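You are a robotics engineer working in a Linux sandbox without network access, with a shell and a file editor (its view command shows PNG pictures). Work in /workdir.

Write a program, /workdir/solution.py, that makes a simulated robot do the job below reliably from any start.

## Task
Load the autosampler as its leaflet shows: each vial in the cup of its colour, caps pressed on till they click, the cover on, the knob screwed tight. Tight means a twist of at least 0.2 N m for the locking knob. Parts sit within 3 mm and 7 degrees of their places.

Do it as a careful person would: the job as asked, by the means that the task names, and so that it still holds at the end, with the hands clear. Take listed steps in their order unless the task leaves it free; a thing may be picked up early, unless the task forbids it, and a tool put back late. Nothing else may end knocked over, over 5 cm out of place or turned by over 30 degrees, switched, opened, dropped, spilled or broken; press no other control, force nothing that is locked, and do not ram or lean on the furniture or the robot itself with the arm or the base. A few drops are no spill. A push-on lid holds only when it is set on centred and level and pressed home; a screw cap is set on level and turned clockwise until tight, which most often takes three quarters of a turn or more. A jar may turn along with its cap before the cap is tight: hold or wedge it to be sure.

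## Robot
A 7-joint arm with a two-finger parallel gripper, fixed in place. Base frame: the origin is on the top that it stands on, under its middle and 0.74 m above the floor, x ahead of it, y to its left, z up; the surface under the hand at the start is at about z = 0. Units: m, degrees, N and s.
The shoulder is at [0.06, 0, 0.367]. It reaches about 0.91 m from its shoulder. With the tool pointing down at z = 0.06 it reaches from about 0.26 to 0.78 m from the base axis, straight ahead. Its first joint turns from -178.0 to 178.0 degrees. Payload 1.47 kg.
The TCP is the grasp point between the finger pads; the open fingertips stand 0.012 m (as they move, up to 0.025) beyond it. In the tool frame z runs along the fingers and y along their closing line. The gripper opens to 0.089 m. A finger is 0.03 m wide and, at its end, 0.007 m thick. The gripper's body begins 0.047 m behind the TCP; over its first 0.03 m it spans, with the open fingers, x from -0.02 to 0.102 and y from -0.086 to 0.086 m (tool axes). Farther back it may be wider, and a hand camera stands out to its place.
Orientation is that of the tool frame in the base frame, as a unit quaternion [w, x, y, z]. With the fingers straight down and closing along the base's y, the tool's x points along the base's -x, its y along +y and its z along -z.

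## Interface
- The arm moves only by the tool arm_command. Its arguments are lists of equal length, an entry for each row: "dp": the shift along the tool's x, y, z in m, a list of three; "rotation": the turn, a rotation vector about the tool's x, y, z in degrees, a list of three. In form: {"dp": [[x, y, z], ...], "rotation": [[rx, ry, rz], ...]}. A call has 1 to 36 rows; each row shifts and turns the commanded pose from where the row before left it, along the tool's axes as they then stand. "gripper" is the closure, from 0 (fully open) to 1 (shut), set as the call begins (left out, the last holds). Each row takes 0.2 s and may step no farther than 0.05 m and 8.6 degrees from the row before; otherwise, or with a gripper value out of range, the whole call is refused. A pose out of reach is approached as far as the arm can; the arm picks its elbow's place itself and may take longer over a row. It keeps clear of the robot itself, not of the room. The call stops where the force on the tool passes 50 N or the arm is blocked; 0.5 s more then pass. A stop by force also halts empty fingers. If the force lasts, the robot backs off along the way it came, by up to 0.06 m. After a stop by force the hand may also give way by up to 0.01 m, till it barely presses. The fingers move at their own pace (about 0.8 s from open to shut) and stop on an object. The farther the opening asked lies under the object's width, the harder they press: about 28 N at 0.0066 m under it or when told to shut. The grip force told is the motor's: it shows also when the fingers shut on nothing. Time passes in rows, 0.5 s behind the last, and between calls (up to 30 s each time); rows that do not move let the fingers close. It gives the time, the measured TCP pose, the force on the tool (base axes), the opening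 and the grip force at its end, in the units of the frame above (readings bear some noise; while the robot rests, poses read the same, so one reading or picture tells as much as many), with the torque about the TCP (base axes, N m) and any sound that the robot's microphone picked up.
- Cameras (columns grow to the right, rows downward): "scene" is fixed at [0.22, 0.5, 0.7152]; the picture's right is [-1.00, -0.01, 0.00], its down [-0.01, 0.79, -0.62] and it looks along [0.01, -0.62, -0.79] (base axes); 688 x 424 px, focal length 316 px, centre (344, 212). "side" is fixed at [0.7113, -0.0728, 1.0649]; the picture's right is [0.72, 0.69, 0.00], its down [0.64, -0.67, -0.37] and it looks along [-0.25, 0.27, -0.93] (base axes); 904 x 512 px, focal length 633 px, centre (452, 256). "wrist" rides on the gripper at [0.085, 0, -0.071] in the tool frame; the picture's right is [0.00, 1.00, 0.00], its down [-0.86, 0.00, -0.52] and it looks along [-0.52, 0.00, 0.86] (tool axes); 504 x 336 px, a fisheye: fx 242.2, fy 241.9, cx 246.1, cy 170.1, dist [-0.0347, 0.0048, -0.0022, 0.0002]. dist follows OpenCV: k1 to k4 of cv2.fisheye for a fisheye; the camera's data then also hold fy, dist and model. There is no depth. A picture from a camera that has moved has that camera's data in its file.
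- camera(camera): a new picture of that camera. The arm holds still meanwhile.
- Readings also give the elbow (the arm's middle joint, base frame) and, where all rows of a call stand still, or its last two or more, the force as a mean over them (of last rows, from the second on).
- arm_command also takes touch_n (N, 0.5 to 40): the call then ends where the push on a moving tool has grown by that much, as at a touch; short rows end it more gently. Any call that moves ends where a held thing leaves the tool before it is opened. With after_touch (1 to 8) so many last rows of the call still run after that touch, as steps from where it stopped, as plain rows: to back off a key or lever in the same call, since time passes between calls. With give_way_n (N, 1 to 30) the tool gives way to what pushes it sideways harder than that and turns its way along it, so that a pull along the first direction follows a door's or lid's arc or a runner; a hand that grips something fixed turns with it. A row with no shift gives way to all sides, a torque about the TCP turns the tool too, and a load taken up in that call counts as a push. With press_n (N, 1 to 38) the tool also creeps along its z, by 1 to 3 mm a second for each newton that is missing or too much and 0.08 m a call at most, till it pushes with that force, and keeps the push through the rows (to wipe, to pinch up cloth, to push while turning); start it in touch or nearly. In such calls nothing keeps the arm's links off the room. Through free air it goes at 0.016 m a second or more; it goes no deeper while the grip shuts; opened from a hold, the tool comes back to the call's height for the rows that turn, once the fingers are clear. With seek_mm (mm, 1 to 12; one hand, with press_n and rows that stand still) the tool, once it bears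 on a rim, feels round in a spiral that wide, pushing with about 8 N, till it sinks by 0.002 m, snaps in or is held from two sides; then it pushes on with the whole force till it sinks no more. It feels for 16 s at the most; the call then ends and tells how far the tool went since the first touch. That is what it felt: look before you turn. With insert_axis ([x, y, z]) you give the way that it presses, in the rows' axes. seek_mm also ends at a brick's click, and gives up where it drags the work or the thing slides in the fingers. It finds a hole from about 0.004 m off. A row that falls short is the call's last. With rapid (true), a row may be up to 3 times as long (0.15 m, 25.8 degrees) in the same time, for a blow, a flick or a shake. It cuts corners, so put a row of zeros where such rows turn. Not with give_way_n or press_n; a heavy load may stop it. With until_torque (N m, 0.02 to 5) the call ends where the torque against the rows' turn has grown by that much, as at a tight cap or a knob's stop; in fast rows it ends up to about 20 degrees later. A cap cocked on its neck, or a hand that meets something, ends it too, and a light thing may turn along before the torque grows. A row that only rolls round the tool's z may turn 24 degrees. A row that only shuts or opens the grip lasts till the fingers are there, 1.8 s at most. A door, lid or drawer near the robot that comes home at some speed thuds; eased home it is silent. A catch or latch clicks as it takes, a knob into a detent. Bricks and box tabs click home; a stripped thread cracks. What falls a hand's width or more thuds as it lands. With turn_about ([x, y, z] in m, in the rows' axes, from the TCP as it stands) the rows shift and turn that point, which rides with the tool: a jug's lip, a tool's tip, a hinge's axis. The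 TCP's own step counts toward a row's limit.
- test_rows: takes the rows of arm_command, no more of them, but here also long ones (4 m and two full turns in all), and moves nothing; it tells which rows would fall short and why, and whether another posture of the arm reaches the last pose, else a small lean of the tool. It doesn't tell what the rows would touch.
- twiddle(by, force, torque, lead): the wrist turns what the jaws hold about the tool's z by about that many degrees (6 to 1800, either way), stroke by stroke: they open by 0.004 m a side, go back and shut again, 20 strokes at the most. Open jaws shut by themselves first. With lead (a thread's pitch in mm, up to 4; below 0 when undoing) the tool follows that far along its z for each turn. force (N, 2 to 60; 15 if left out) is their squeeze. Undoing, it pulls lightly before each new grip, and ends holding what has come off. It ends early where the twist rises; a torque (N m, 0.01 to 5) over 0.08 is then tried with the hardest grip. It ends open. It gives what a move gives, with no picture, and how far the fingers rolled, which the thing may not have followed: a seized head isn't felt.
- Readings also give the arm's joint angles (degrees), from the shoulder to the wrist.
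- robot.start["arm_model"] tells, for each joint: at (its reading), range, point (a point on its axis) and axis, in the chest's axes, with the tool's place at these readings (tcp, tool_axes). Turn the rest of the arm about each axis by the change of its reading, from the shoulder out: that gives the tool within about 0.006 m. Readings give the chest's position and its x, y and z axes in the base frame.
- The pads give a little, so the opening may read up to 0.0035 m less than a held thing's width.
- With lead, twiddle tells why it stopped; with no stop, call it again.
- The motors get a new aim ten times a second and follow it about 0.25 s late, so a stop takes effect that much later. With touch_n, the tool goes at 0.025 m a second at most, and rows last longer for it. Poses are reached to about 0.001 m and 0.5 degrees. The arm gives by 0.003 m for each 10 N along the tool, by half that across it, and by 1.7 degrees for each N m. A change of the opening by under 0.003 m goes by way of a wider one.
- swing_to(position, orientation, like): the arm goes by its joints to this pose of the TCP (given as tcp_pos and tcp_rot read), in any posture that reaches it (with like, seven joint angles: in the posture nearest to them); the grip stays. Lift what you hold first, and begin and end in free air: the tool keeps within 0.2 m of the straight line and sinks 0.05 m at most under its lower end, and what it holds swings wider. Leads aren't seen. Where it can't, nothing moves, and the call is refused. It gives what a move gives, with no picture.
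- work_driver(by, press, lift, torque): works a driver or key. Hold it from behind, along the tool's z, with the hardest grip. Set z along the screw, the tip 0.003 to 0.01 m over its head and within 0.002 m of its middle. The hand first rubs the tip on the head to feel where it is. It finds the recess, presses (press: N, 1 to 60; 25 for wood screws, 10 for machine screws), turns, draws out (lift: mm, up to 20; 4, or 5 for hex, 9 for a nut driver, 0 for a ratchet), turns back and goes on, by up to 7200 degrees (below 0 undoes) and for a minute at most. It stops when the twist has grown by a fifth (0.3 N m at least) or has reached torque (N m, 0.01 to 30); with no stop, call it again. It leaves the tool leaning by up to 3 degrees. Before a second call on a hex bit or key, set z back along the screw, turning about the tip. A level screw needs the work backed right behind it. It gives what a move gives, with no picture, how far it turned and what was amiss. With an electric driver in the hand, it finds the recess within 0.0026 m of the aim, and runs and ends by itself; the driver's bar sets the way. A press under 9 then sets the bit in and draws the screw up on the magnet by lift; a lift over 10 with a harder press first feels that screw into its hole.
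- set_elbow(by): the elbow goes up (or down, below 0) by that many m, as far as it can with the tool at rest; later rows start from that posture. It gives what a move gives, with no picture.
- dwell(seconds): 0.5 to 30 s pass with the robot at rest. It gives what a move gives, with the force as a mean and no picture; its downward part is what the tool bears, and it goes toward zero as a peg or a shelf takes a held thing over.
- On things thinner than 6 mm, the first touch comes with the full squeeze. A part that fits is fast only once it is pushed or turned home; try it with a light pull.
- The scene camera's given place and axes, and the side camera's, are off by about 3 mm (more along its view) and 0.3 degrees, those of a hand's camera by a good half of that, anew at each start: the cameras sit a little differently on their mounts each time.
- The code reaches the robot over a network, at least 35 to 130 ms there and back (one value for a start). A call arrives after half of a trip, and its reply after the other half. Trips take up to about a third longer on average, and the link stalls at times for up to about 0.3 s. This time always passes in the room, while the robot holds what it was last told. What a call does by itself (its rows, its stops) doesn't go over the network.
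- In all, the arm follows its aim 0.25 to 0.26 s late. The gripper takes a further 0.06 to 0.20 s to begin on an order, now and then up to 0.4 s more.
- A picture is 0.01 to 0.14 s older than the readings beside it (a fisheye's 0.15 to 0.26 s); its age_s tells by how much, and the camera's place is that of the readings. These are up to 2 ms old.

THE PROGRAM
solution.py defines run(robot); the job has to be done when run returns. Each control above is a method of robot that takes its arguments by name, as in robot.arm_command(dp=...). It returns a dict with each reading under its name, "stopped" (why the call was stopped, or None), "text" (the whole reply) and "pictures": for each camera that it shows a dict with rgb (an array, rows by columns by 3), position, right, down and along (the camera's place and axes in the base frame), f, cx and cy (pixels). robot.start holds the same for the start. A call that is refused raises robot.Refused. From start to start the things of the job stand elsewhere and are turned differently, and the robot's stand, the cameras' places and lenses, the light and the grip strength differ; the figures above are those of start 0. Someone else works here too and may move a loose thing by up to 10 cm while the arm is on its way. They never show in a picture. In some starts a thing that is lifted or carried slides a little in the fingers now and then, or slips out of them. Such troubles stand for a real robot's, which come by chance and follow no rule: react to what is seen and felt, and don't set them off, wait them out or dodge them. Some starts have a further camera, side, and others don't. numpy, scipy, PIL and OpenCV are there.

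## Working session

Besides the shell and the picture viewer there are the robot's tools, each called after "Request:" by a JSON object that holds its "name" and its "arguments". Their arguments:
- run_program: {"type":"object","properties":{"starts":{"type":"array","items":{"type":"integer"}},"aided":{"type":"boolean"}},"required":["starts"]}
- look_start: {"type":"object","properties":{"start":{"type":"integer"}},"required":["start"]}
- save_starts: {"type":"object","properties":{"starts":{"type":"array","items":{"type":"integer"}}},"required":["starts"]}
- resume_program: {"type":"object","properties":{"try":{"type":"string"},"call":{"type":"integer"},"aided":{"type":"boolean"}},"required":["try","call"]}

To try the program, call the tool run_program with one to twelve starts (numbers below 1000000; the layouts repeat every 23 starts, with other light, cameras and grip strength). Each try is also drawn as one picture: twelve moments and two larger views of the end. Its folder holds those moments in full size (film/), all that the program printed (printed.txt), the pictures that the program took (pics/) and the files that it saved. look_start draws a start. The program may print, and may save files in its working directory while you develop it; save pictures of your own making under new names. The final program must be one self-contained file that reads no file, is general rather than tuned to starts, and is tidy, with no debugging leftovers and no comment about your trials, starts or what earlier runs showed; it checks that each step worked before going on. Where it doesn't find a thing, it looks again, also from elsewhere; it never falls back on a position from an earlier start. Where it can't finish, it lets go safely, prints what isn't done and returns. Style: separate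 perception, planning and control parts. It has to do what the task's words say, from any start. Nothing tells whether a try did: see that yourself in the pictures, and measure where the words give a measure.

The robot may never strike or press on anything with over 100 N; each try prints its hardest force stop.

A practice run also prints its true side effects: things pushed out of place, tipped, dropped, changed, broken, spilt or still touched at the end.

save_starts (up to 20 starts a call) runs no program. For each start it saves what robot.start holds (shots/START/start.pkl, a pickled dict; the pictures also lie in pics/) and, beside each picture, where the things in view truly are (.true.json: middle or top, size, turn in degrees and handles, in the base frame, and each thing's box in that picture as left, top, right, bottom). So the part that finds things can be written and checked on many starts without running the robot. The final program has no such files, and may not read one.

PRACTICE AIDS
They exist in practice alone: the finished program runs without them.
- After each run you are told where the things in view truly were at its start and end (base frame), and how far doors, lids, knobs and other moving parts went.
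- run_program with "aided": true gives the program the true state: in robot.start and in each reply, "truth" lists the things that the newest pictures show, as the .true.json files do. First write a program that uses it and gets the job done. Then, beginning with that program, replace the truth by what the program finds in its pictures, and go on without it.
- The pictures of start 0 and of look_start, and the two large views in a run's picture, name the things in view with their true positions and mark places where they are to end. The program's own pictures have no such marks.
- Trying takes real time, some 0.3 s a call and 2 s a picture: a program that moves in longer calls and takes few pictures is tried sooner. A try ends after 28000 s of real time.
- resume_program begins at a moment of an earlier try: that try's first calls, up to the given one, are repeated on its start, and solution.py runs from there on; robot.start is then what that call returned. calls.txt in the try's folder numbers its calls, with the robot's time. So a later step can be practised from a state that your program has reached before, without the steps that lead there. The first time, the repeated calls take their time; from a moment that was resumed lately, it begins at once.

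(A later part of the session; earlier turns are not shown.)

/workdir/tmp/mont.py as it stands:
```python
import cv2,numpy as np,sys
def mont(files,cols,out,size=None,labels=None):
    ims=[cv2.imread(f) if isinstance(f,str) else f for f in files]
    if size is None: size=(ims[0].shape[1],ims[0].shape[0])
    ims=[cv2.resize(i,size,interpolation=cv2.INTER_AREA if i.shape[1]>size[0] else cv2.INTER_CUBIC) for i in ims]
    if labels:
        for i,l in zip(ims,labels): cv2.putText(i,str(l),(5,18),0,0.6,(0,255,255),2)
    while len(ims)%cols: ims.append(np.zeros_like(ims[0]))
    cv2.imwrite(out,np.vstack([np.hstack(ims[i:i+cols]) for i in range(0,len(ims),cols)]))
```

View /workdir/tmp/m1.png

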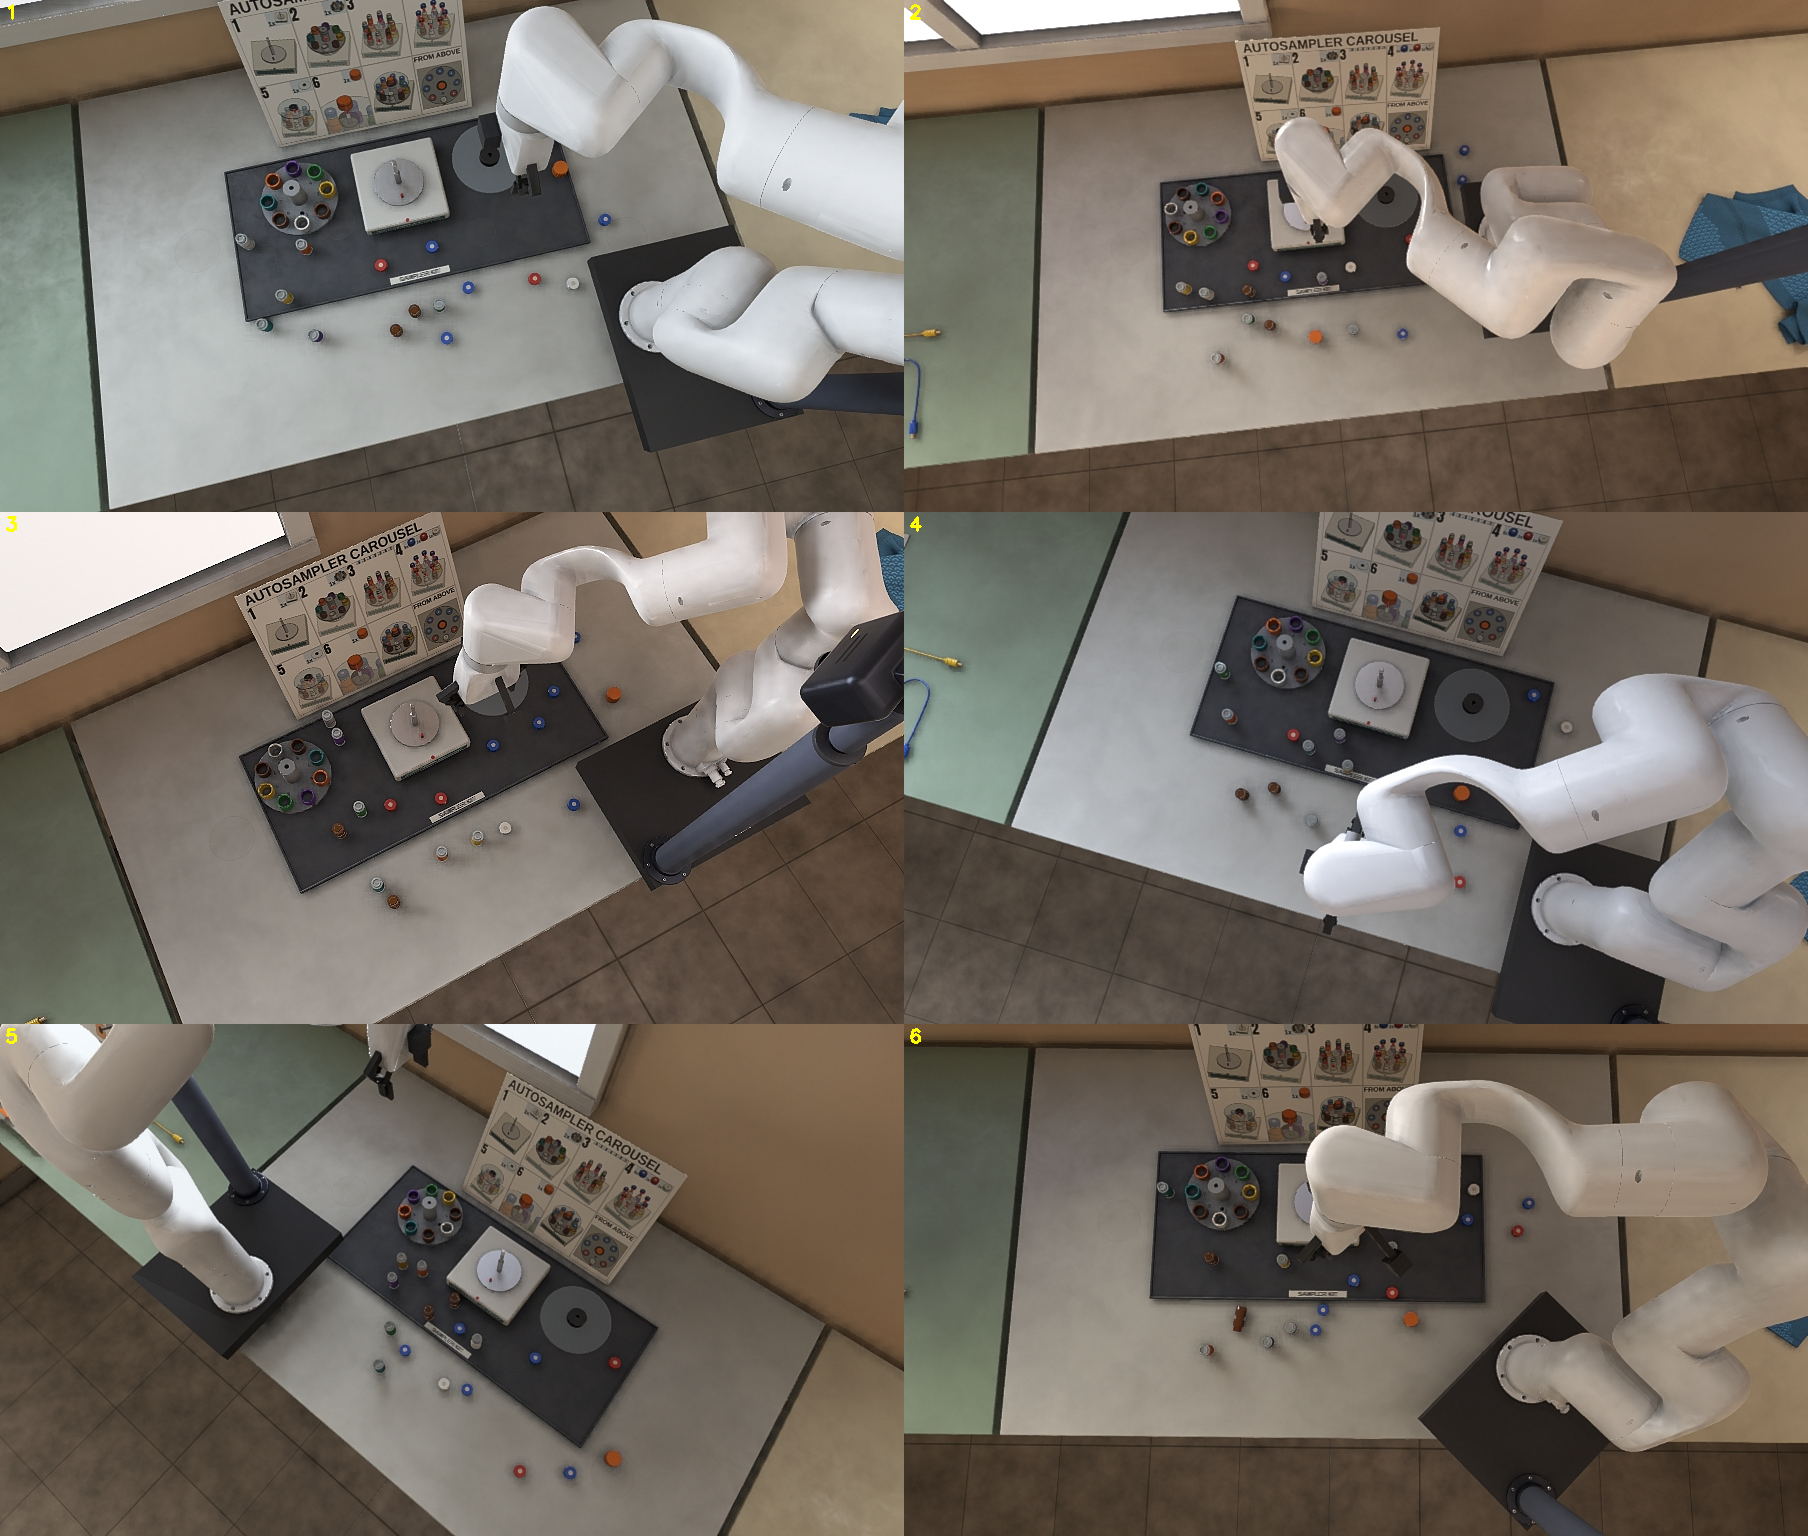

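View /workdir/tmp/m2.png

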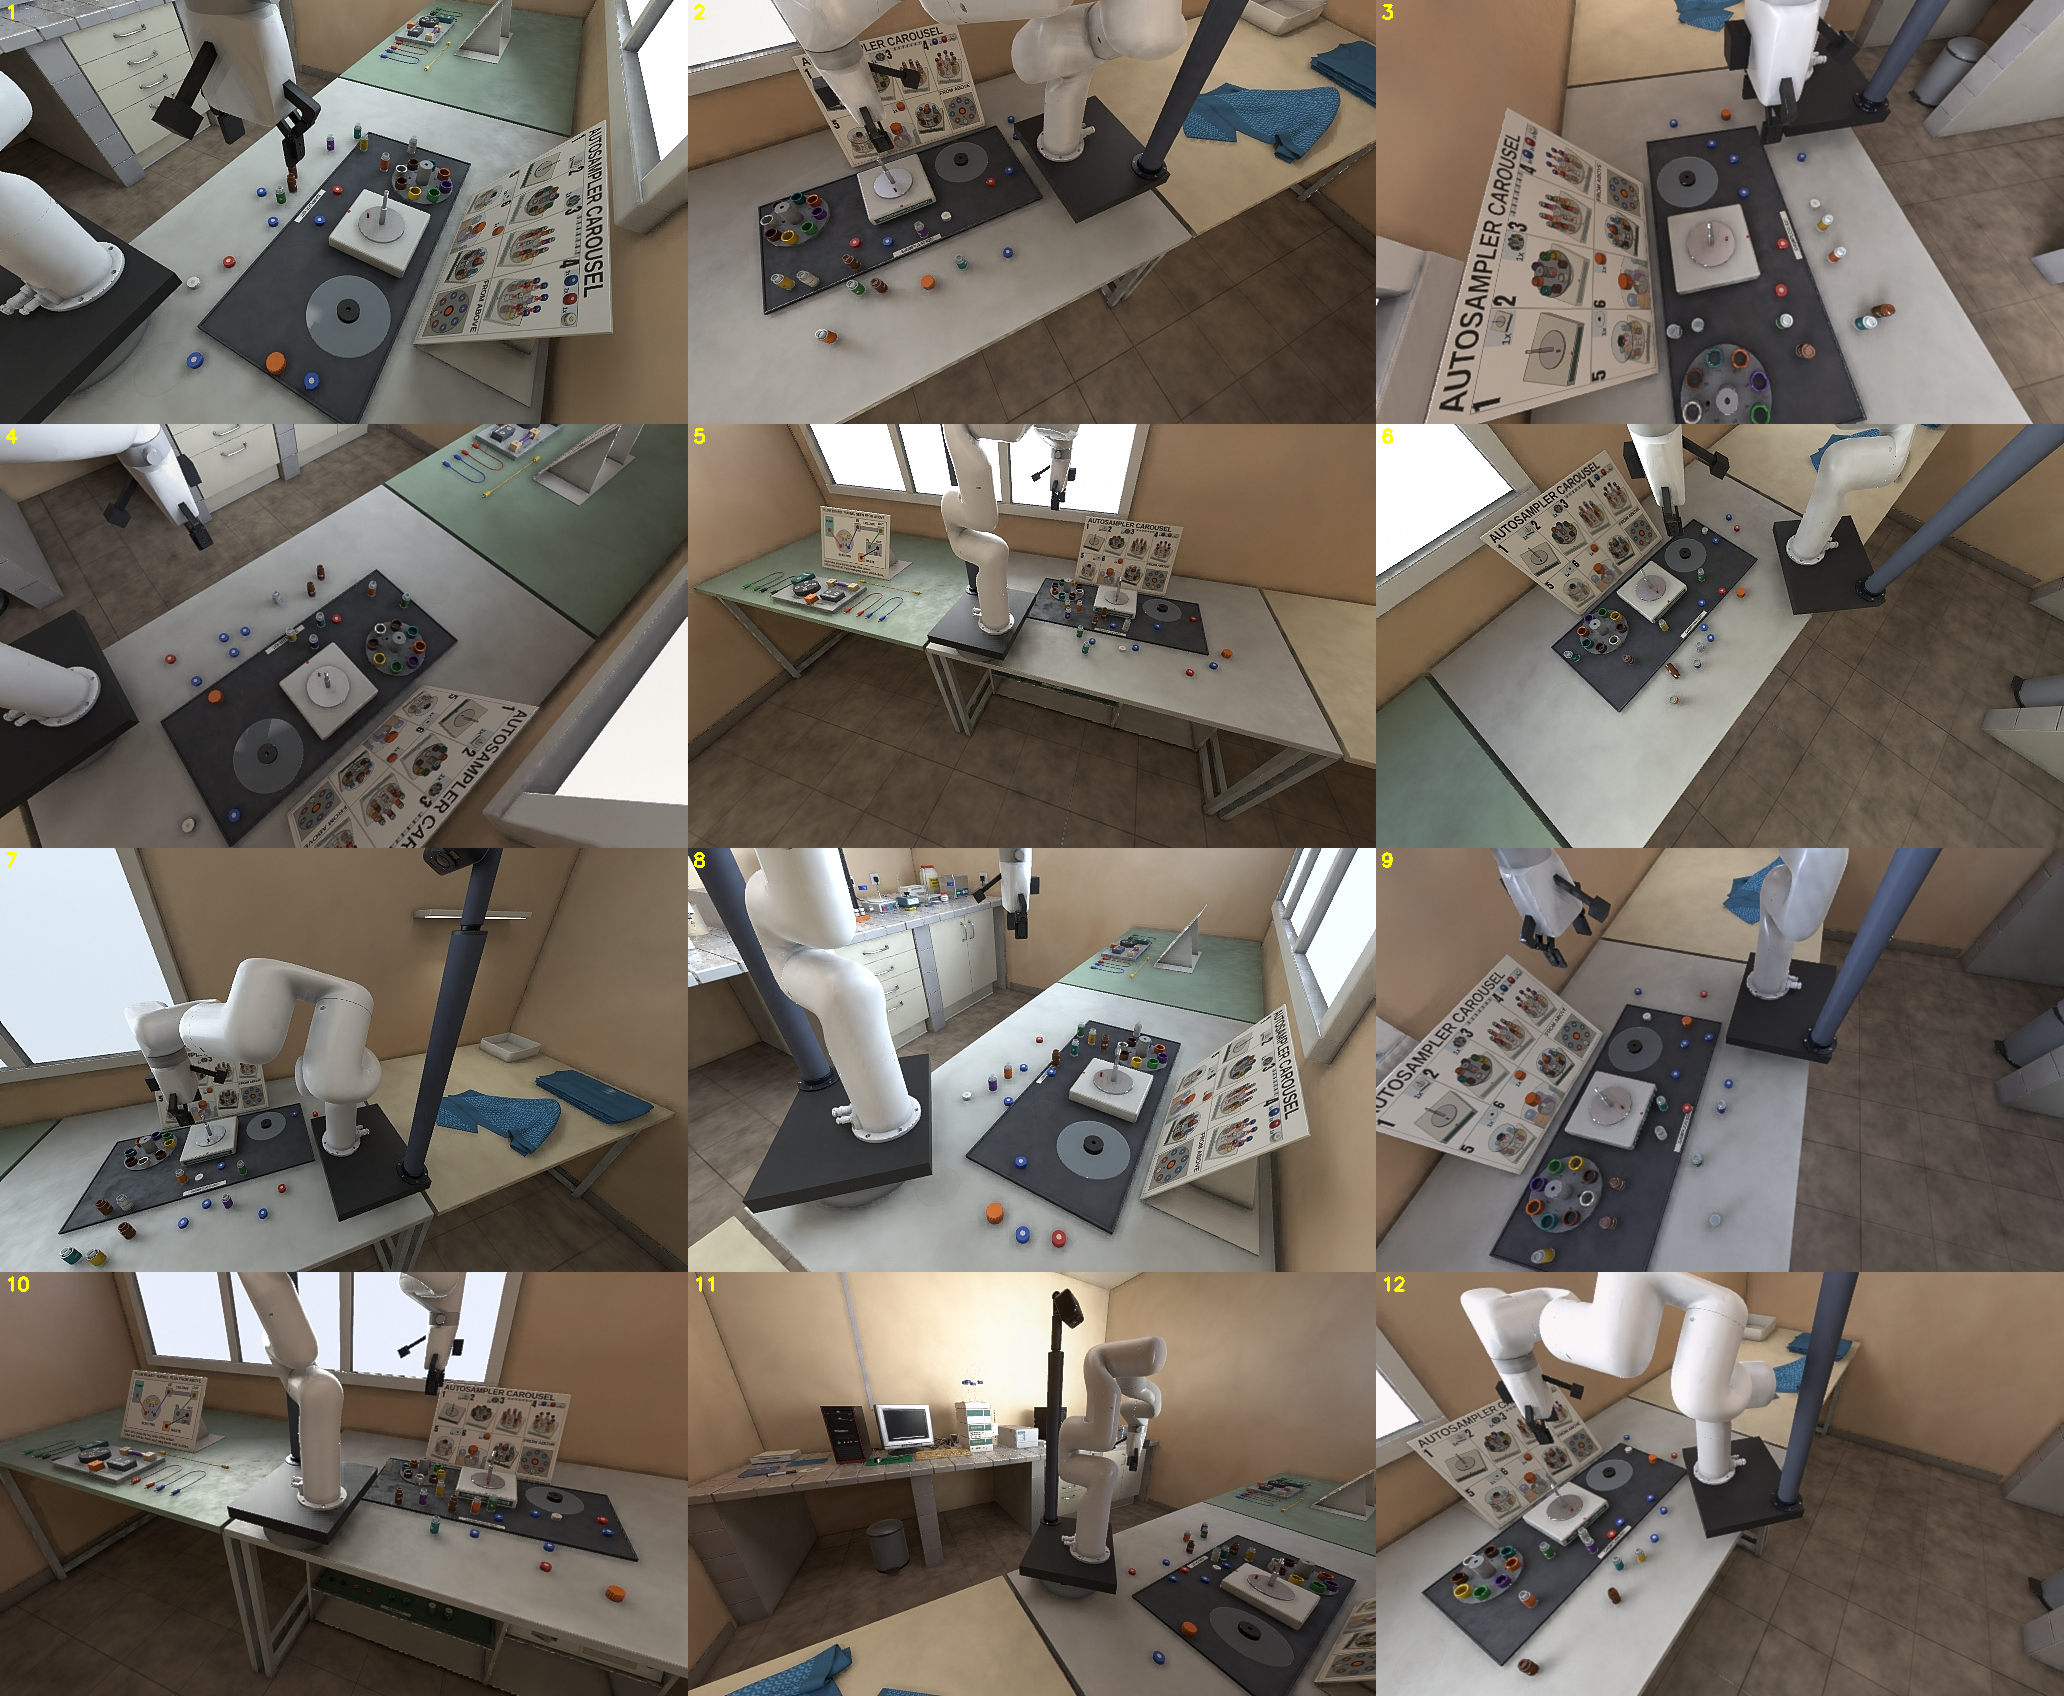

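```bash
cd /workdir; cat > tmp/tr.py <<'E'
import json,pickle,numpy as np
def truth(i):
    out=[]
    for c in ['side','scene','wrist']:
        try: t=json.load(open(f'/workdir/shots/{i}/pics/000_{c}.true.json'))['things']
        except FileNotFoundError: continue
        for x in t:
            if not any(y['name']==x['name'] and y.get('centre')==x.get('centre') for y in out): out.append(x)
    return out
E
python3 -c "
import sys; sys.path.insert(0,'tmp')
from tr import *
from collections import Counter
names=Counter()
for i in range(23):
    t=truth(i)+[]
    for j in (i+23,):
        if j<40:
            for x in truth(j):
                if not any(y['name']==x['name'] and y.get('centre')==x.get('centre') for y in t): t.append(x)
    print(i,dict(Counter(x['name'] for x in t)))
    for x in t:
        if x.get('tilt') or set(x)-{'name','centre','size','yaw','tilt','foot_top_z','box'}: print('    ',x)
    r=[np.hypot(*x['centre'][:2]) for x in t if 'vial' in x['name'] or 'cap' in x['name'] or 'knob' in x['name']]
    print('    r',round(min(r),3),round(max(r),3))
"

```

```text
0 {'vial carousel': 1, 'blank vial': 1, 'standard vial': 2, 'autosampler vial': 5, 'carousel cover': 1, 'snap cap': 6}
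    r 0.307 0.708
1 {'vial carousel': 1, 'blank vial': 1, 'standard vial': 2, 'autosampler vial': 5, 'carousel cover': 1, 'snap cap': 6}
    r 0.189 0.838
2 {'vial carousel': 1, 'blank vial': 1, 'standard vial': 2, 'autosampler vial': 5, 'carousel cover': 1, 'snap cap': 6}
    r 0.2 0.793
3 {'vial carousel': 1, 'blank vial': 1, 'standard vial': 2, 'autosampler vial': 5, 'carousel cover': 1, 'snap cap': 6}
    r 0.254 0.822
4 {'vial carousel': 1, 'blank vial': 1, 'standard vial': 2, 'autosampler vial': 5, 'carousel cover': 1, 'snap cap': 6}
    r 0.372 0.863
5 {'vial carousel': 1, 'blank vial': 1, 'standard vial': 2, 'autosampler vial': 5, 'carousel cover': 1, 'snap cap': 6}
    r 0.35 0.816
6 {'vial carousel': 1, 'blank vial': 1, 'standard vial': 2, 'autosampler vial': 5, 'carousel cover': 1, 'snap cap': 6}
     {'name': 'standard vial', 'centre': [0.527, 0.336, 0.011], 'size': [0.022, 0.022, 0.052], 'yaw': -144.0, 'tilt': 90, 'foot_top_z': [-0.002, 0.024], 'box': [329, 282, 343, 308]}
    r 0.352 0.869
7 {'vial carousel': 1, 'blank vial': 1, 'standard vial': 2, 'autosampler vial': 5, 'carousel cover': 1, 'snap cap': 6}
    r 0.27 0.773
8 {'vial carousel': 1, 'blank vial': 1, 'standard vial': 3, 'autosampler vial': 5, 'carousel cover': 1, 'snap cap': 8}
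    r 0.255 0.857
9 {'vial carousel': 1, 'blank vial': 1, 'standard vial': 2, 'autosampler vial': 5, 'carousel cover': 1, 'snap cap': 6}
    r 0.261 0.857
10 {'vial carousel': 1, 'blank vial': 1, 'standard vial': 2, 'autosampler vial': 5, 'carousel cover': 1, 'snap cap': 6}
    r 0.29 0.799
11 {'vial carousel': 1, 'blank vial': 1, 'standard vial': 2, 'autosampler vial': 5, 'carousel cover': 1, 'snap cap': 6}
    r 0.326 0.767
12 {'vial carousel': 1, 'blank vial': 1, 'standard vial': 2, 'autosampler vial': 5, 'carousel cover': 1, 'snap cap': 6}
    r 0.268 0.706
13 {'vial carousel': 1, 'blank vial': 1, 'standard vial': 2, 'autosampler vial': 5, 'carousel cover': 1, 'snap cap': 6}
    r 0.266 0.866
14 {'vial carousel': 1, 'blank vial': 1, 'standard vial': 2, 'autosampler vial': 5, 'carousel cover': 1, 'snap cap': 6}
    r 0.266 0.873
15 {'vial carousel': 1, 'blank vial': 1, 'standard vial': 2, 'autosampler vial': 5, 'carousel cover': 1, 'snap cap': 6}
    r 0.19 0.842
16 {'vial carousel': 1, 'blank vial': 1, 'standard vial': 2, 'autosampler vial': 5, 'carousel cover': 1, 'snap cap': 6}
    r 0.271 0.801
17 {'vial carousel': 1, 'blank vial': 1, 'standard vial': 2, 'autosampler vial': 5, 'carousel cover': 1, 'snap cap': 6}
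    r 0.263 0.851
18 {'vial carousel': 1, 'blank vial': 1, 'standard vial': 2, 'autosampler vial': 5, 'carousel cover': 1, 'snap cap': 6}
    r 0.238 0.849
19 {'vial carousel': 1, 'blank vial': 1, 'standard vial': 2, 'autosampler vial': 5, 'carousel cover': 1, 'snap cap': 6}
    r 0.211 0.684
20 {'vial carousel': 1, 'blank vial': 1, 'standard vial': 2, 'autosampler vial': 5, 'carousel cover': 1, 'snap cap': 6}
    r 0.24 0.79
21 {'vial carousel': 1, 'blank vial': 1, 'standard vial': 2, 'autosampler vial': 5, 'carousel cover': 1, 'snap cap': 6}
    r 0.21 0.844
22 {'vial carousel': 1, 'blank vial': 1, 'standard vial': 2, 'autosampler vial': 5, 'carousel cover': 1, 'snap cap': 6}
    r 0.258 0.884
```

```bash
cd /workdir; python3 -c "
import json,numpy as np
def ray(c,u,v):
    d=np.array(c['along'])+np.array(c['right'])*(u-c['cx'])/c['f']+np.array(c['down'])*(v-c['cy'])/c['f']; return np.array(c['position']),d
c=json.load(open('shots/0/pics/000_side.json'))
for u,v,z in [(460,103,0),(625,235,0),(409,80,.006),(694,309,.006),(580,447,.006),(296,188,.006),(501,219,0.04)]:
    p,d=ray(c,u,v); print(u,v,p+d*(z-p[2])/d[2])
p,d=ray(c,730,103)
for z in (0.1,0.15,0.2,0.25): print(p+d*(z-p[2])/d[2])
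"
cat > solution.py <<'E'
import numpy as np, os, sys
from scipy.spatial.transform import Rotation as Rot
def quatR(q): return Rot.from_quat([q[1],q[2],q[3],q[0]]).as_matrix()
def Rquat(R):
    q=Rot.from_matrix(R).as_quat(); return [float(q[3]),float(q[0]),float(q[1]),float(q[2])]
def down(yaw,tilt=0):
    # yaw: direction in which the camera looks (tool -x)
    x=-np.array([np.cos(np.radians(yaw)),np.sin(np.radians(yaw)),0]); z=np.array([0,0,-1.]); R=np.c_[x,np.cross(z,x),z]
    return R@Rot.from_rotvec([0,-np.radians(tilt),0]).as_matrix()
CAM=np.array([0.085,0,-0.071]); AL=np.array([-0.518,0,0.8554])
def run(robot):
    print(os.getcwd(), os.listdir('.'), sys.version)
    print([m for m in dir(robot) if not m.startswith('_')])
    def go(p,R):
        try:
            r=robot.swing_to(position=[float(v) for v in p],orientation=Rquat(R))
            print(r['text'])
        except robot.Refused as e: print('refused',e)
    def look(target,dist,yaw,tilt):
        R=down(yaw,tilt); p=np.array(target)-R@AL*dist-R@CAM
        print('look',p); go(p,R); r=robot.camera(camera='wrist'); print(r.keys(), r['text'])
    go([0.445,0.2,0.3],down(90))
    look([0.445,0.53,0.13],0.30,90,20)
    for x,y,z in [(0.37,0.55,0.15),(0.52,0.55,0.15)]:
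        look([x,y,z],0.2,90,20)
    for x,y,z in [(0.52,0.50,0.07),(0.37,0.50,0.07)]:
        look([x,y,z],0.2,90,10)
    r=robot.arm_command(dp=[[0,0,-0.03]]*3,rotation=[[0,0,0]]*3)
    print(r['text'], r['pictures'].keys())
E
```

```text
460 103 [0.20331719 0.48373395 0.        ]
625 235 [0.62061976 0.48281767 0.        ]
409 80 [0.09332987 0.44969668 0.006     ]
694 309 [0.79494676 0.45098862 0.006     ]
580 447 [0.797952   0.13468345 0.006     ]
296 188 [0.11343033 0.12928751 0.006     ]
501 219 [0.44456954 0.33402375 0.04      ]
[0.60603441 0.76962138 0.1       ]
[0.61148915 0.72596808 0.15      ]
[0.61694389 0.68231478 0.2       ]
[0.62239863 0.63866148 0.25      ]
```

Request:
{"name": "run_program", "arguments": {"starts": [0], "aided": true}}

```text
start 0: the program ran to its end; ended at 10 s after 12 calls; force stops 0; side effects: none; picture: runs/003_start0/film.png
truly, at the start (base frame, m): vial carousel middle [0.245, 0.35, 0.039], turned 0.0 degrees; blank vial middle [0.526, 0.092, 0.026], turned -23.0 degrees; standard vial middle [0.372, 0.205, 0.032], turned -40.0 degrees; autosampler vial middle [0.131, 0.327, 0.032], turned -22.0 degrees; autosampler vial middle [0.442, 0.055, 0.026], turned -131.0 degrees; autosampler vial middle [0.335, 0.024, 0.026], turned 71.0 degrees; autosampler vial middle [0.292, 0.094, 0.026], turned 136.0 degrees; autosampler vial middle [0.07, 0.334, 0.026], turned 125.0 degrees; standard vial middle [0.257, 0.193, 0.032], turned -118.0 degrees; carousel cover middle [0.645, 0.35, 0.015], turned 0.0 degrees; snap cap middle [0.633, 0.095, 0.006], turned 106.0 degrees; snap cap middle [0.36, 0.159, 0.012], turned -79.0 degrees; snap cap middle [0.513, 0.199, 0.012], turned 115.0 degrees; snap cap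 middle [0.585, 0.221, 0.012], turned -174.0 degrees; snap cap middle [0.673, 0.219, 0.012], turned 100.0 degrees; snap cap middle [0.558, 0.178, 0.012], turned -53.0 degrees
truly, at the end (base frame, m): vial carousel middle [0.245, 0.35, 0.039], turned 0.0 degrees; blank vial middle [0.526, 0.092, 0.026], turned -23.0 degrees; standard vial middle [0.372, 0.205, 0.032], turned -40.0 degrees; autosampler vial middle [0.131, 0.327, 0.032], turned -22.0 degrees; autosampler vial middle [0.442, 0.055, 0.026], turned -131.0 degrees; autosampler vial middle [0.335, 0.024, 0.026], turned 71.0 degrees; autosampler vial middle [0.292, 0.094, 0.026], turned 136.0 degrees; autosampler vial middle [0.07, 0.334, 0.026], turned 125.0 degrees; standard vial middle [0.257, 0.193, 0.032], turned -118.0 degrees; carousel cover middle [0.645, 0.35, 0.015], turned 0.0 degrees; snap cap middle [0.633, 0.095, 0.006], turned 106.0 degrees; snap cap middle [0.36, 0.159, 0.012], turned -79.0 degrees; snap cap middle [0.513, 0.199, 0.012], turned 115.0 degrees; snap cap middle [0.585, 0.221, 0.012], turned -174.0 degrees; snap cap middle [0.673, 0.219, 0.012], turned 100.0 degrees; snap cap middle [0.558, 0.178, 0.012], turned -53.0 degrees
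st axes: [[1.0, 0.0001, 0.0], [-0.0001, 1.0, 0.0], [0.0, 0.0, 1.0]]
dict_keys(['stopped', 'text', 'taken', 'truth', 'pictures']) taken
look [0.37       0.49829234 0.23768286]
clock: 5.3
tcp_pos: [0.3705, 0.4981, 0.2378]
tcp_rot: [0.121, -0.696, 0.697, 0.123]
ft_force: [0.2, -0.4, -0.4]
wrist_torque: [-0.01, 0.03, 0.04]
finger_gap: 0.0888
grip_force: 0.1
joint angles: [31.7, 20.1, 25.2, 114.8, 6.1, 31.0, 139.6]
elbow: [0.173, 0.0931, 0.6279]
chest position: [-0.0, 0.0, 0.3669]
chest axes: [[1.0, 0.0001, 0.0], [-0.0001, 1.0, 0.0], [0.0, 0.0, 1.0]]
dict_keys(['stopped', 'text', 'taken', 'truth', 'pictures']) taken
look [0.52       0.49829234 0.23768286]
clock: 6.8
tcp_pos: [0.5202, 0.4982, 0.2373]
tcp_rot: [0.123, -0.695, 0.697, 0.124]
ft_force: [-0.2, 0.8, -0.5]
wrist_torque: [0.01, -0.02, 0.03]
finger_gap: 0.0888
grip_force: 0.0
joint angles: [43.5, 36.1, 0.2, 86.1, 20.3, 45.5, 121.0]
elbow: [0.2175, 0.1449, 0.575]
chest position: [-0.0, 0.0, 0.3669]
chest axes: [[1.0, 0.0, 0.0], [0.0, 1.0, 0.0], [0.0, 0.0, 1.0]]
dict_keys(['stopped', 'text', 'taken', 'truth', 'pictures']) taken
look [0.52       0.46430387 0.1653297 ]
clock: 7.7
tcp_pos: [0.5209, 0.4641, 0.1667]
tcp_rot: [0.064, -0.704, 0.705, 0.064]
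ft_force: [0.1, -0.2, 0.2]
wrist_torque: [0.03, 0.01, -0.04]
finger_gap: 0.0888
grip_force: 0.1
joint angles: [46.3, 41.1, -3.9, 87.3, 14.2, 45.3, 124.2]
elbow: [0.2213, 0.1685, 0.5537]
chest position: [-0.0, 0.0, 0.3669]
chest axes: [[1.0, 0.0, 0.0], [0.0, 1.0, 0.0], [0.0, 0.0, 1.0]]
dict_keys(['stopped', 'text', 'taken', 'truth', 'pictures']) taken
look [0.37       0.46430387 0.1653297 ]
clock: 9.1
tcp_pos: [0.3694, 0.4642, 0.1657]
tcp_rot: [-0.063, 0.706, -0.703, -0.061]
ft_force: [-0.1, -0.7, -0.9]
wrist_torque: [-0.02, -0.03, -0.01]
finger_gap: 0.0888
grip_force: 0.1
joint angles: [67.3, 25.1, -12.8, 115.3, 20.0, 33.4, 129.6]
elbow: [0.1395, 0.152, 0.6091]
chest position: [-0.0, 0.0, 0.3669]
chest axes: [[1.0, 0.0, 0.0], [0.0, 1.0, 0.0], [0.0, 0.0, 1.0]]
dict_keys(['stopped', 'text', 'taken', 'truth', 'pictures']) taken
clock: 10.4
tcp_pos: [0.3687, 0.4459, 0.2542]
tcp_rot: [0.063, -0.704, 0.705, 0.06]
ft_force: [1.1, -0.5, 0.9]
wrist_torque: [0.02, -0.01, 0.01]
finger_gap: 0.0888
grip_force: 0.0
joint angles: [68.6, 13.4, -15.9, 115.7, 13.7, 44.0, 134.3]
elbow: [0.1166, 0.1026, 0.6418]
joints allow a turn about the tool's z of: [40.0, -320.0]
chest position: [-0.0, 0.0, 0.3669]
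chest axes: [[1.0, 0.0, 0.0], [0.0, 1.0, 0.0], [0.0, 0.0, 1.0]] dict_keys([])
```

```bash
cd /workdir; ls -R runs/003_start0; head -40 runs/003_start0/printed.txt; cat runs/003_start0/calls.txt; python3 -c "
import sys,glob; sys.path.insert(0,'tmp')
from mont import *
f=sorted(glob.glob('runs/003_start0/pics/*wrist.png'))
print(f)
mont(f[-5:-1],2,'tmp/m1.png',size=(1008,672))
mont(f[-1:],1,'tmp/m2.png',size=(1512,1008))
"
```

```text
runs/003_start0:
calls.txt
film
film.png
pics
printed.txt
solution.py

runs/003_start0/film:
00_0s.png
01_0s.png
02_5s.png
03_5s.png
04_5s.png
05_5s.png
06_10s.png
07_10s.png
08_10s.png
09_10s.png
10_10s.png
11_10s.png

runs/003_start0/pics:
000_scene.json
000_scene.png
000_side.json
000_side.png
000_wrist.json
000_wrist.png
003_wrist.json
003_wrist.png
006_wrist.json
006_wrist.png
008_wrist.json
008_wrist.png
010_wrist.json
010_wrist.png
012_wrist.json
012_wrist.png
/workdir/runs/003_start0 ['.link', 'solution.py', 'printed.txt', 'pics'] 3.13.15 (main, Aug  5 2026, 12:25:43) [GCC 15.3.0]
['Refused', 'start']
clock: 1.9
tcp_pos: [0.4448, 0.2006, 0.3004]
tcp_rot: [-0.002, 0.708, -0.706, 0.002]
ft_force: [0.5, 0.7, 0.0]
wrist_torque: [-0.02, 0.0, 0.03]
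finger_gap: 0.0888
grip_force: 0.0
joint angles: [-62.8, -41.5, 76.8, 124.4, 42.6, 72.4, 84.3]
elbow: [0.0209, 0.1875, 0.5941]
chest position: [-0.0, 0.0, 0.3669]
chest axes: [[1.0, 0.0001, 0.0], [-0.0001, 1.0, 0.0], [0.0, 0.0, 1.0]]
look [0.445      0.40035986 0.28034753]
clock: 3.8
tcp_pos: [0.4453, 0.4002, 0.2801]
tcp_rot: [0.123, -0.696, 0.697, 0.122]
ft_force: [0.0, 0.0, -0.4]
wrist_torque: [0.01, 0.0, -0.01]
finger_gap: 0.0888
grip_force: 0.0
joint angles: [-3.7, 15.3, 48.1, 117.2, 5.3, 39.0, 128.3]
elbow: [0.1752, 0.0316, 0.6409]
chest position: [-0.0, 0.0, 0.3669]
chest axes: [[1.0, 0.0001, 0.0], [-0.0001, 1.0, 0.0], [0.0, 0.0, 1.0]]
dict_keys(['stopped', 'text', 'taken', 'truth', 'pictures']) taken
look [0.37       0.49829234 0.23768286]
clock: 5.3
tcp_pos: [0.3705, 0.4981, 0.2378]
tcp_rot: [0.121, -0.696, 0.697, 0.123]
ft_force: [0.2, -0.4, -0.4]
wrist_torque: [-0.01, 0.03, 0.04]
finger_gap: 0.0888
grip_force: 0.1
joint angles: [31.7, 20.1, 25.2, 114.8, 6.1, 31.0, 139.6]
elbow: [0.173, 0.0931, 0.6279]
chest position: [-0.0, 0.0, 0.3669]
chest axes: [[1.0, 0.0001, 0.0], [-0.0001, 1.0, 0.0], [0.0, 0.0, 1.0]]
dict_keys(['stopped', 'text', 'taken', 'truth', 'pictures']) taken
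look [0.52       0.49829234 0.23768286]
1 1.9 s swing_to
2 3.8 s swing_to
3 3.9 s camera
4 5.3 s swing_to
5 5.4 s camera
6 6.8 s swing_to
7 6.8 s camera
8 7.7 s swing_to
9 7.8 s camera
10 9.1 s swing_to
11 9.2 s camera
12 10.4 s arm_command
['runs/003_start0/pics/000_wrist.png', 'runs/003_start0/pics/003_wrist.png', 'runs/003_start0/pics/006_wrist.png', 'runs/003_start0/pics/008_wrist.png', 'runs/003_start0/pics/010_wrist.png', 'runs/003_start0/pics/012_wrist.png']
```

View /workdir/tmp/m1.png

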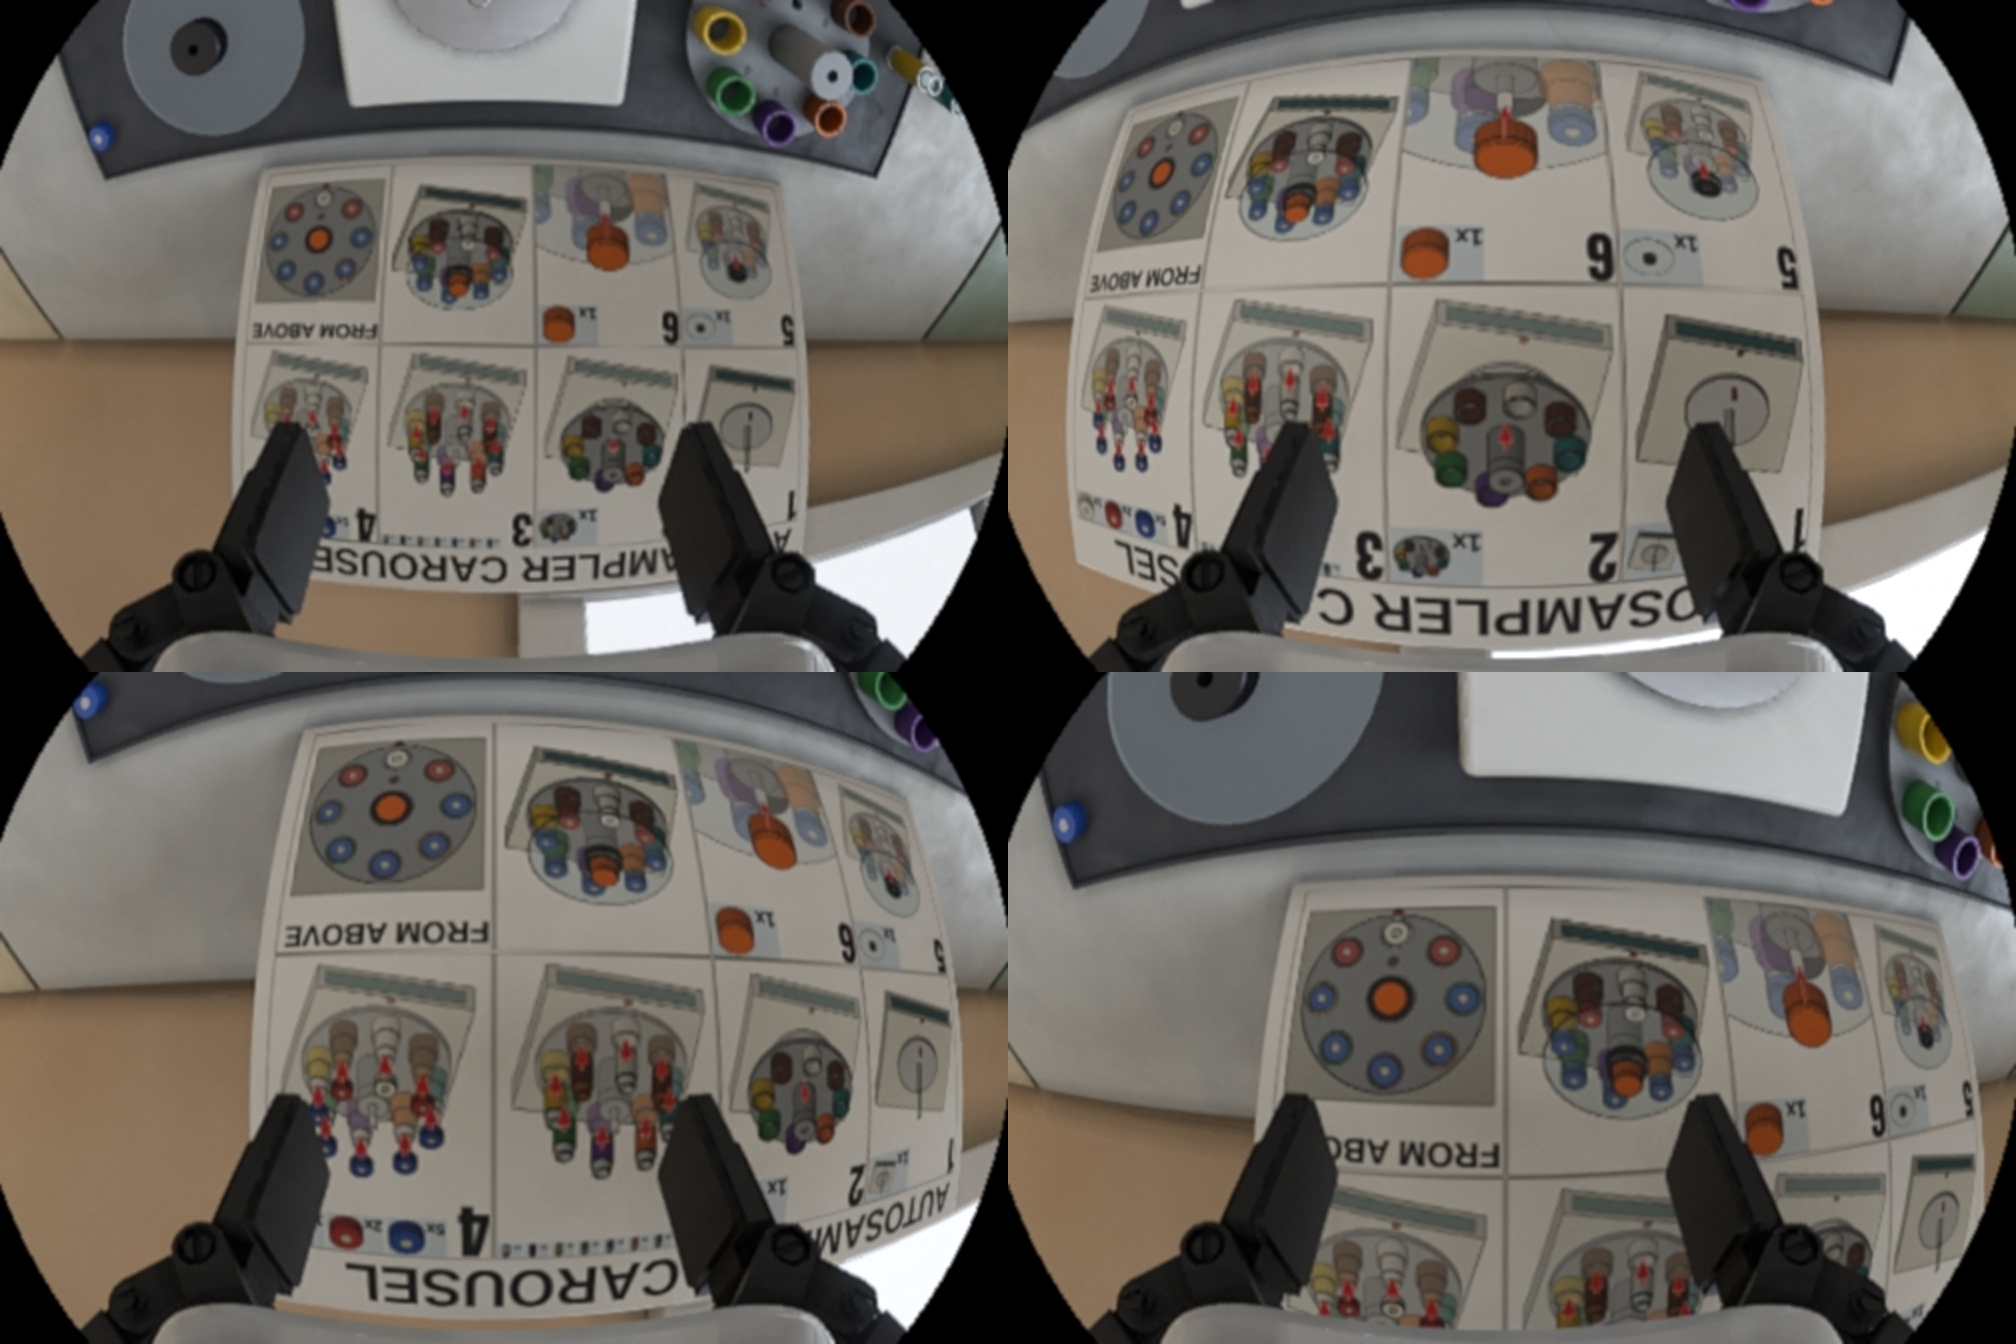

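View /workdir/runs/003_start0/film.png

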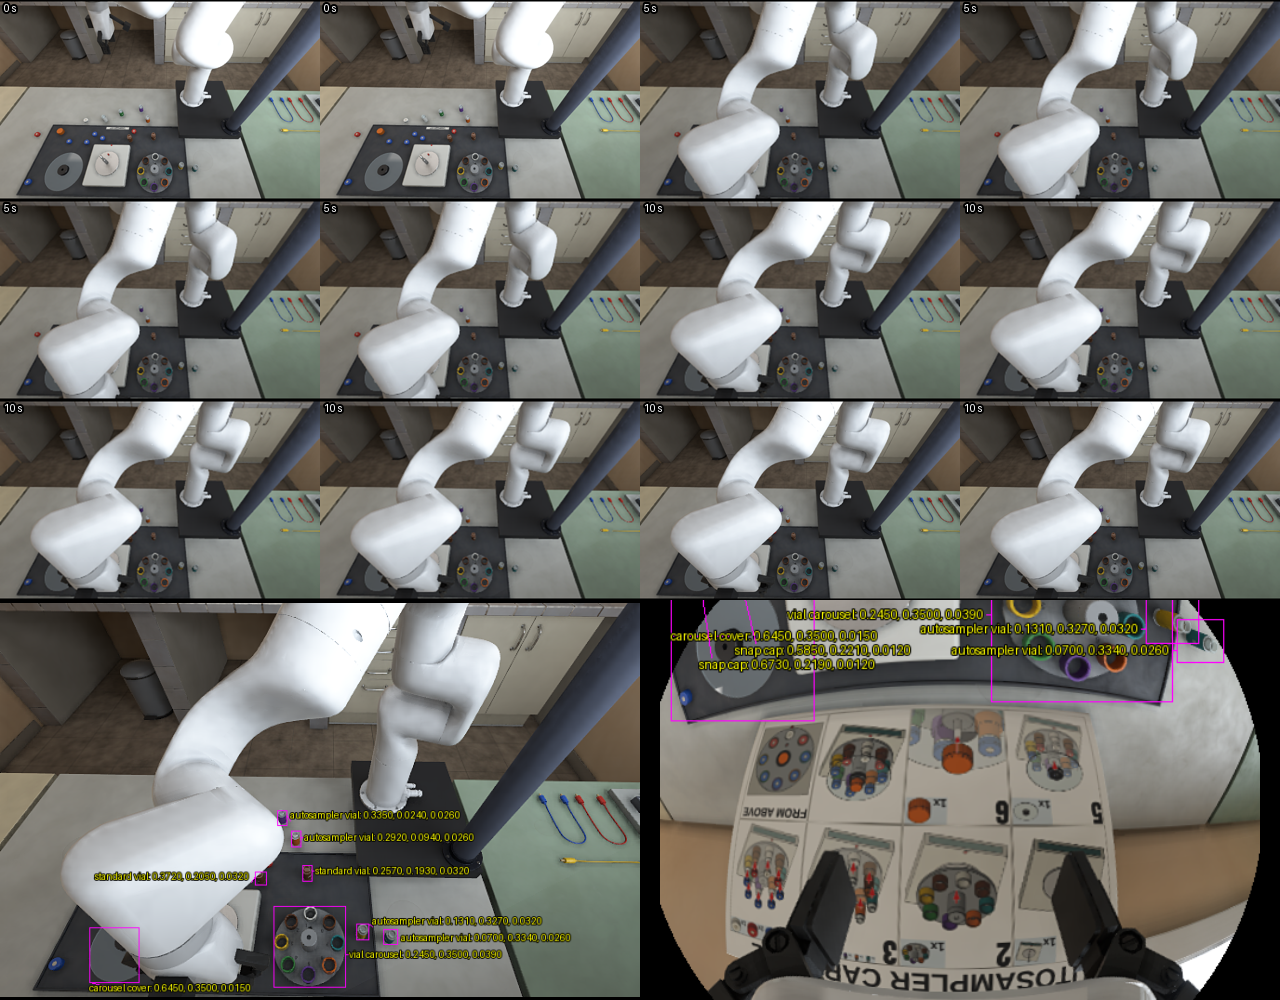

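```bash
cd /workdir; cat > solution.py <<'E'
import numpy as np, os, sys
from scipy.spatial.transform import Rotation as Rot
def quatR(q): return Rot.from_quat([q[1],q[2],q[3],q[0]]).as_matrix()
def Rquat(R):
    q=Rot.from_matrix(R).as_quat(); return [float(q[3]),float(q[0]),float(q[1]),float(q[2])]
def down(yaw,tilt=0):
    x=-np.array([np.cos(np.radians(yaw)),np.sin(np.radians(yaw)),0]); z=np.array([0,0,-1.]); R=np.c_[x,np.cross(z,x),z]
    return R@Rot.from_rotvec([0,-np.radians(tilt),0]).as_matrix()
CAM=np.array([0.085,0,-0.071]); AL=np.array([-0.518,0,0.8554])
def run(robot):
    def go(p,R):
        try:
            r=robot.swing_to(position=[float(v) for v in p],orientation=Rquat(R))
            r=robot.dwell(seconds=0.5)
            print(r['tcp_pos'],r['tcp_rot'],r['joint angles'])
        except robot.Refused as e: print('refused',e)
    def look(target,dist,yaw,tilt,up=0):
        R=down(yaw,tilt); a=Rot.from_rotvec([0,np.radians(up),0]).as_matrix()@AL
        p=np.array(target)-R@a*dist-R@CAM
        print('look',p); go(p,R); r=robot.camera(camera='wrist')
    go([0.445,0.2,0.3],down(90))
    look([0.445,0.335,0.06],0.17,90,0,10)
    look([0.445,0.335,0.06],0.17,90,-20,10)
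    look([0.445,0.335,0.06],0.17,90,30,10)
    look([0.445,0.335,0.06],0.17,0,10,10)
    look([0.245,0.35,0.04],0.19,90,-20,10)
    look([0.245,0.35,0.04],0.19,90,5,10)
    look([0.245,0.35,0.04],0.19,90,30,10)
    go([0.445,0.3,0.25],down(60))
    look([0.645,0.35,0.02],0.17,60,-10,10)
    look([0.645,0.35,0.02],0.17,60,25,10)
    look([0.735,0.17,0.02],0.13,0,0,10)
    look([0.735,0.17,0.02],0.13,-30,25,10)
    look([0.55,0.2,0.02],0.15,0,0,10)
    look([0.5,0.08,0.03],0.15,0,0,10)
    look([0.442,0.055,0.03],0.13,-60,25,10)
    go([0.4,0.1,0.25],down(90))
    look([0.372,0.205,0.03],0.14,90,10,10)
    look([0.31,0.06,0.03],0.16,90,10,10)
    go([0.4,0.1,0.25],down(90))
E
cat > tmp/lastm.py <<'E'
import sys,glob; sys.path.insert(0,'/workdir/tmp')
from mont import *
d=sys.argv[1]; a,b=int(sys.argv[2]),int(sys.argv[3]); s=float(sys.argv[4]); cols=int(sys.argv[5])
f=sorted(glob.glob(d+'/pics/*wrist.png'))[a:b]
mont(f,cols,sys.argv[6] if len(sys.argv)>6 else '/workdir/tmp/m1.png',size=(int(504*s),int(336*s)),labels=[x.split('/')[-1][:-10] for x in f])
E
```

```text
(no output)
```

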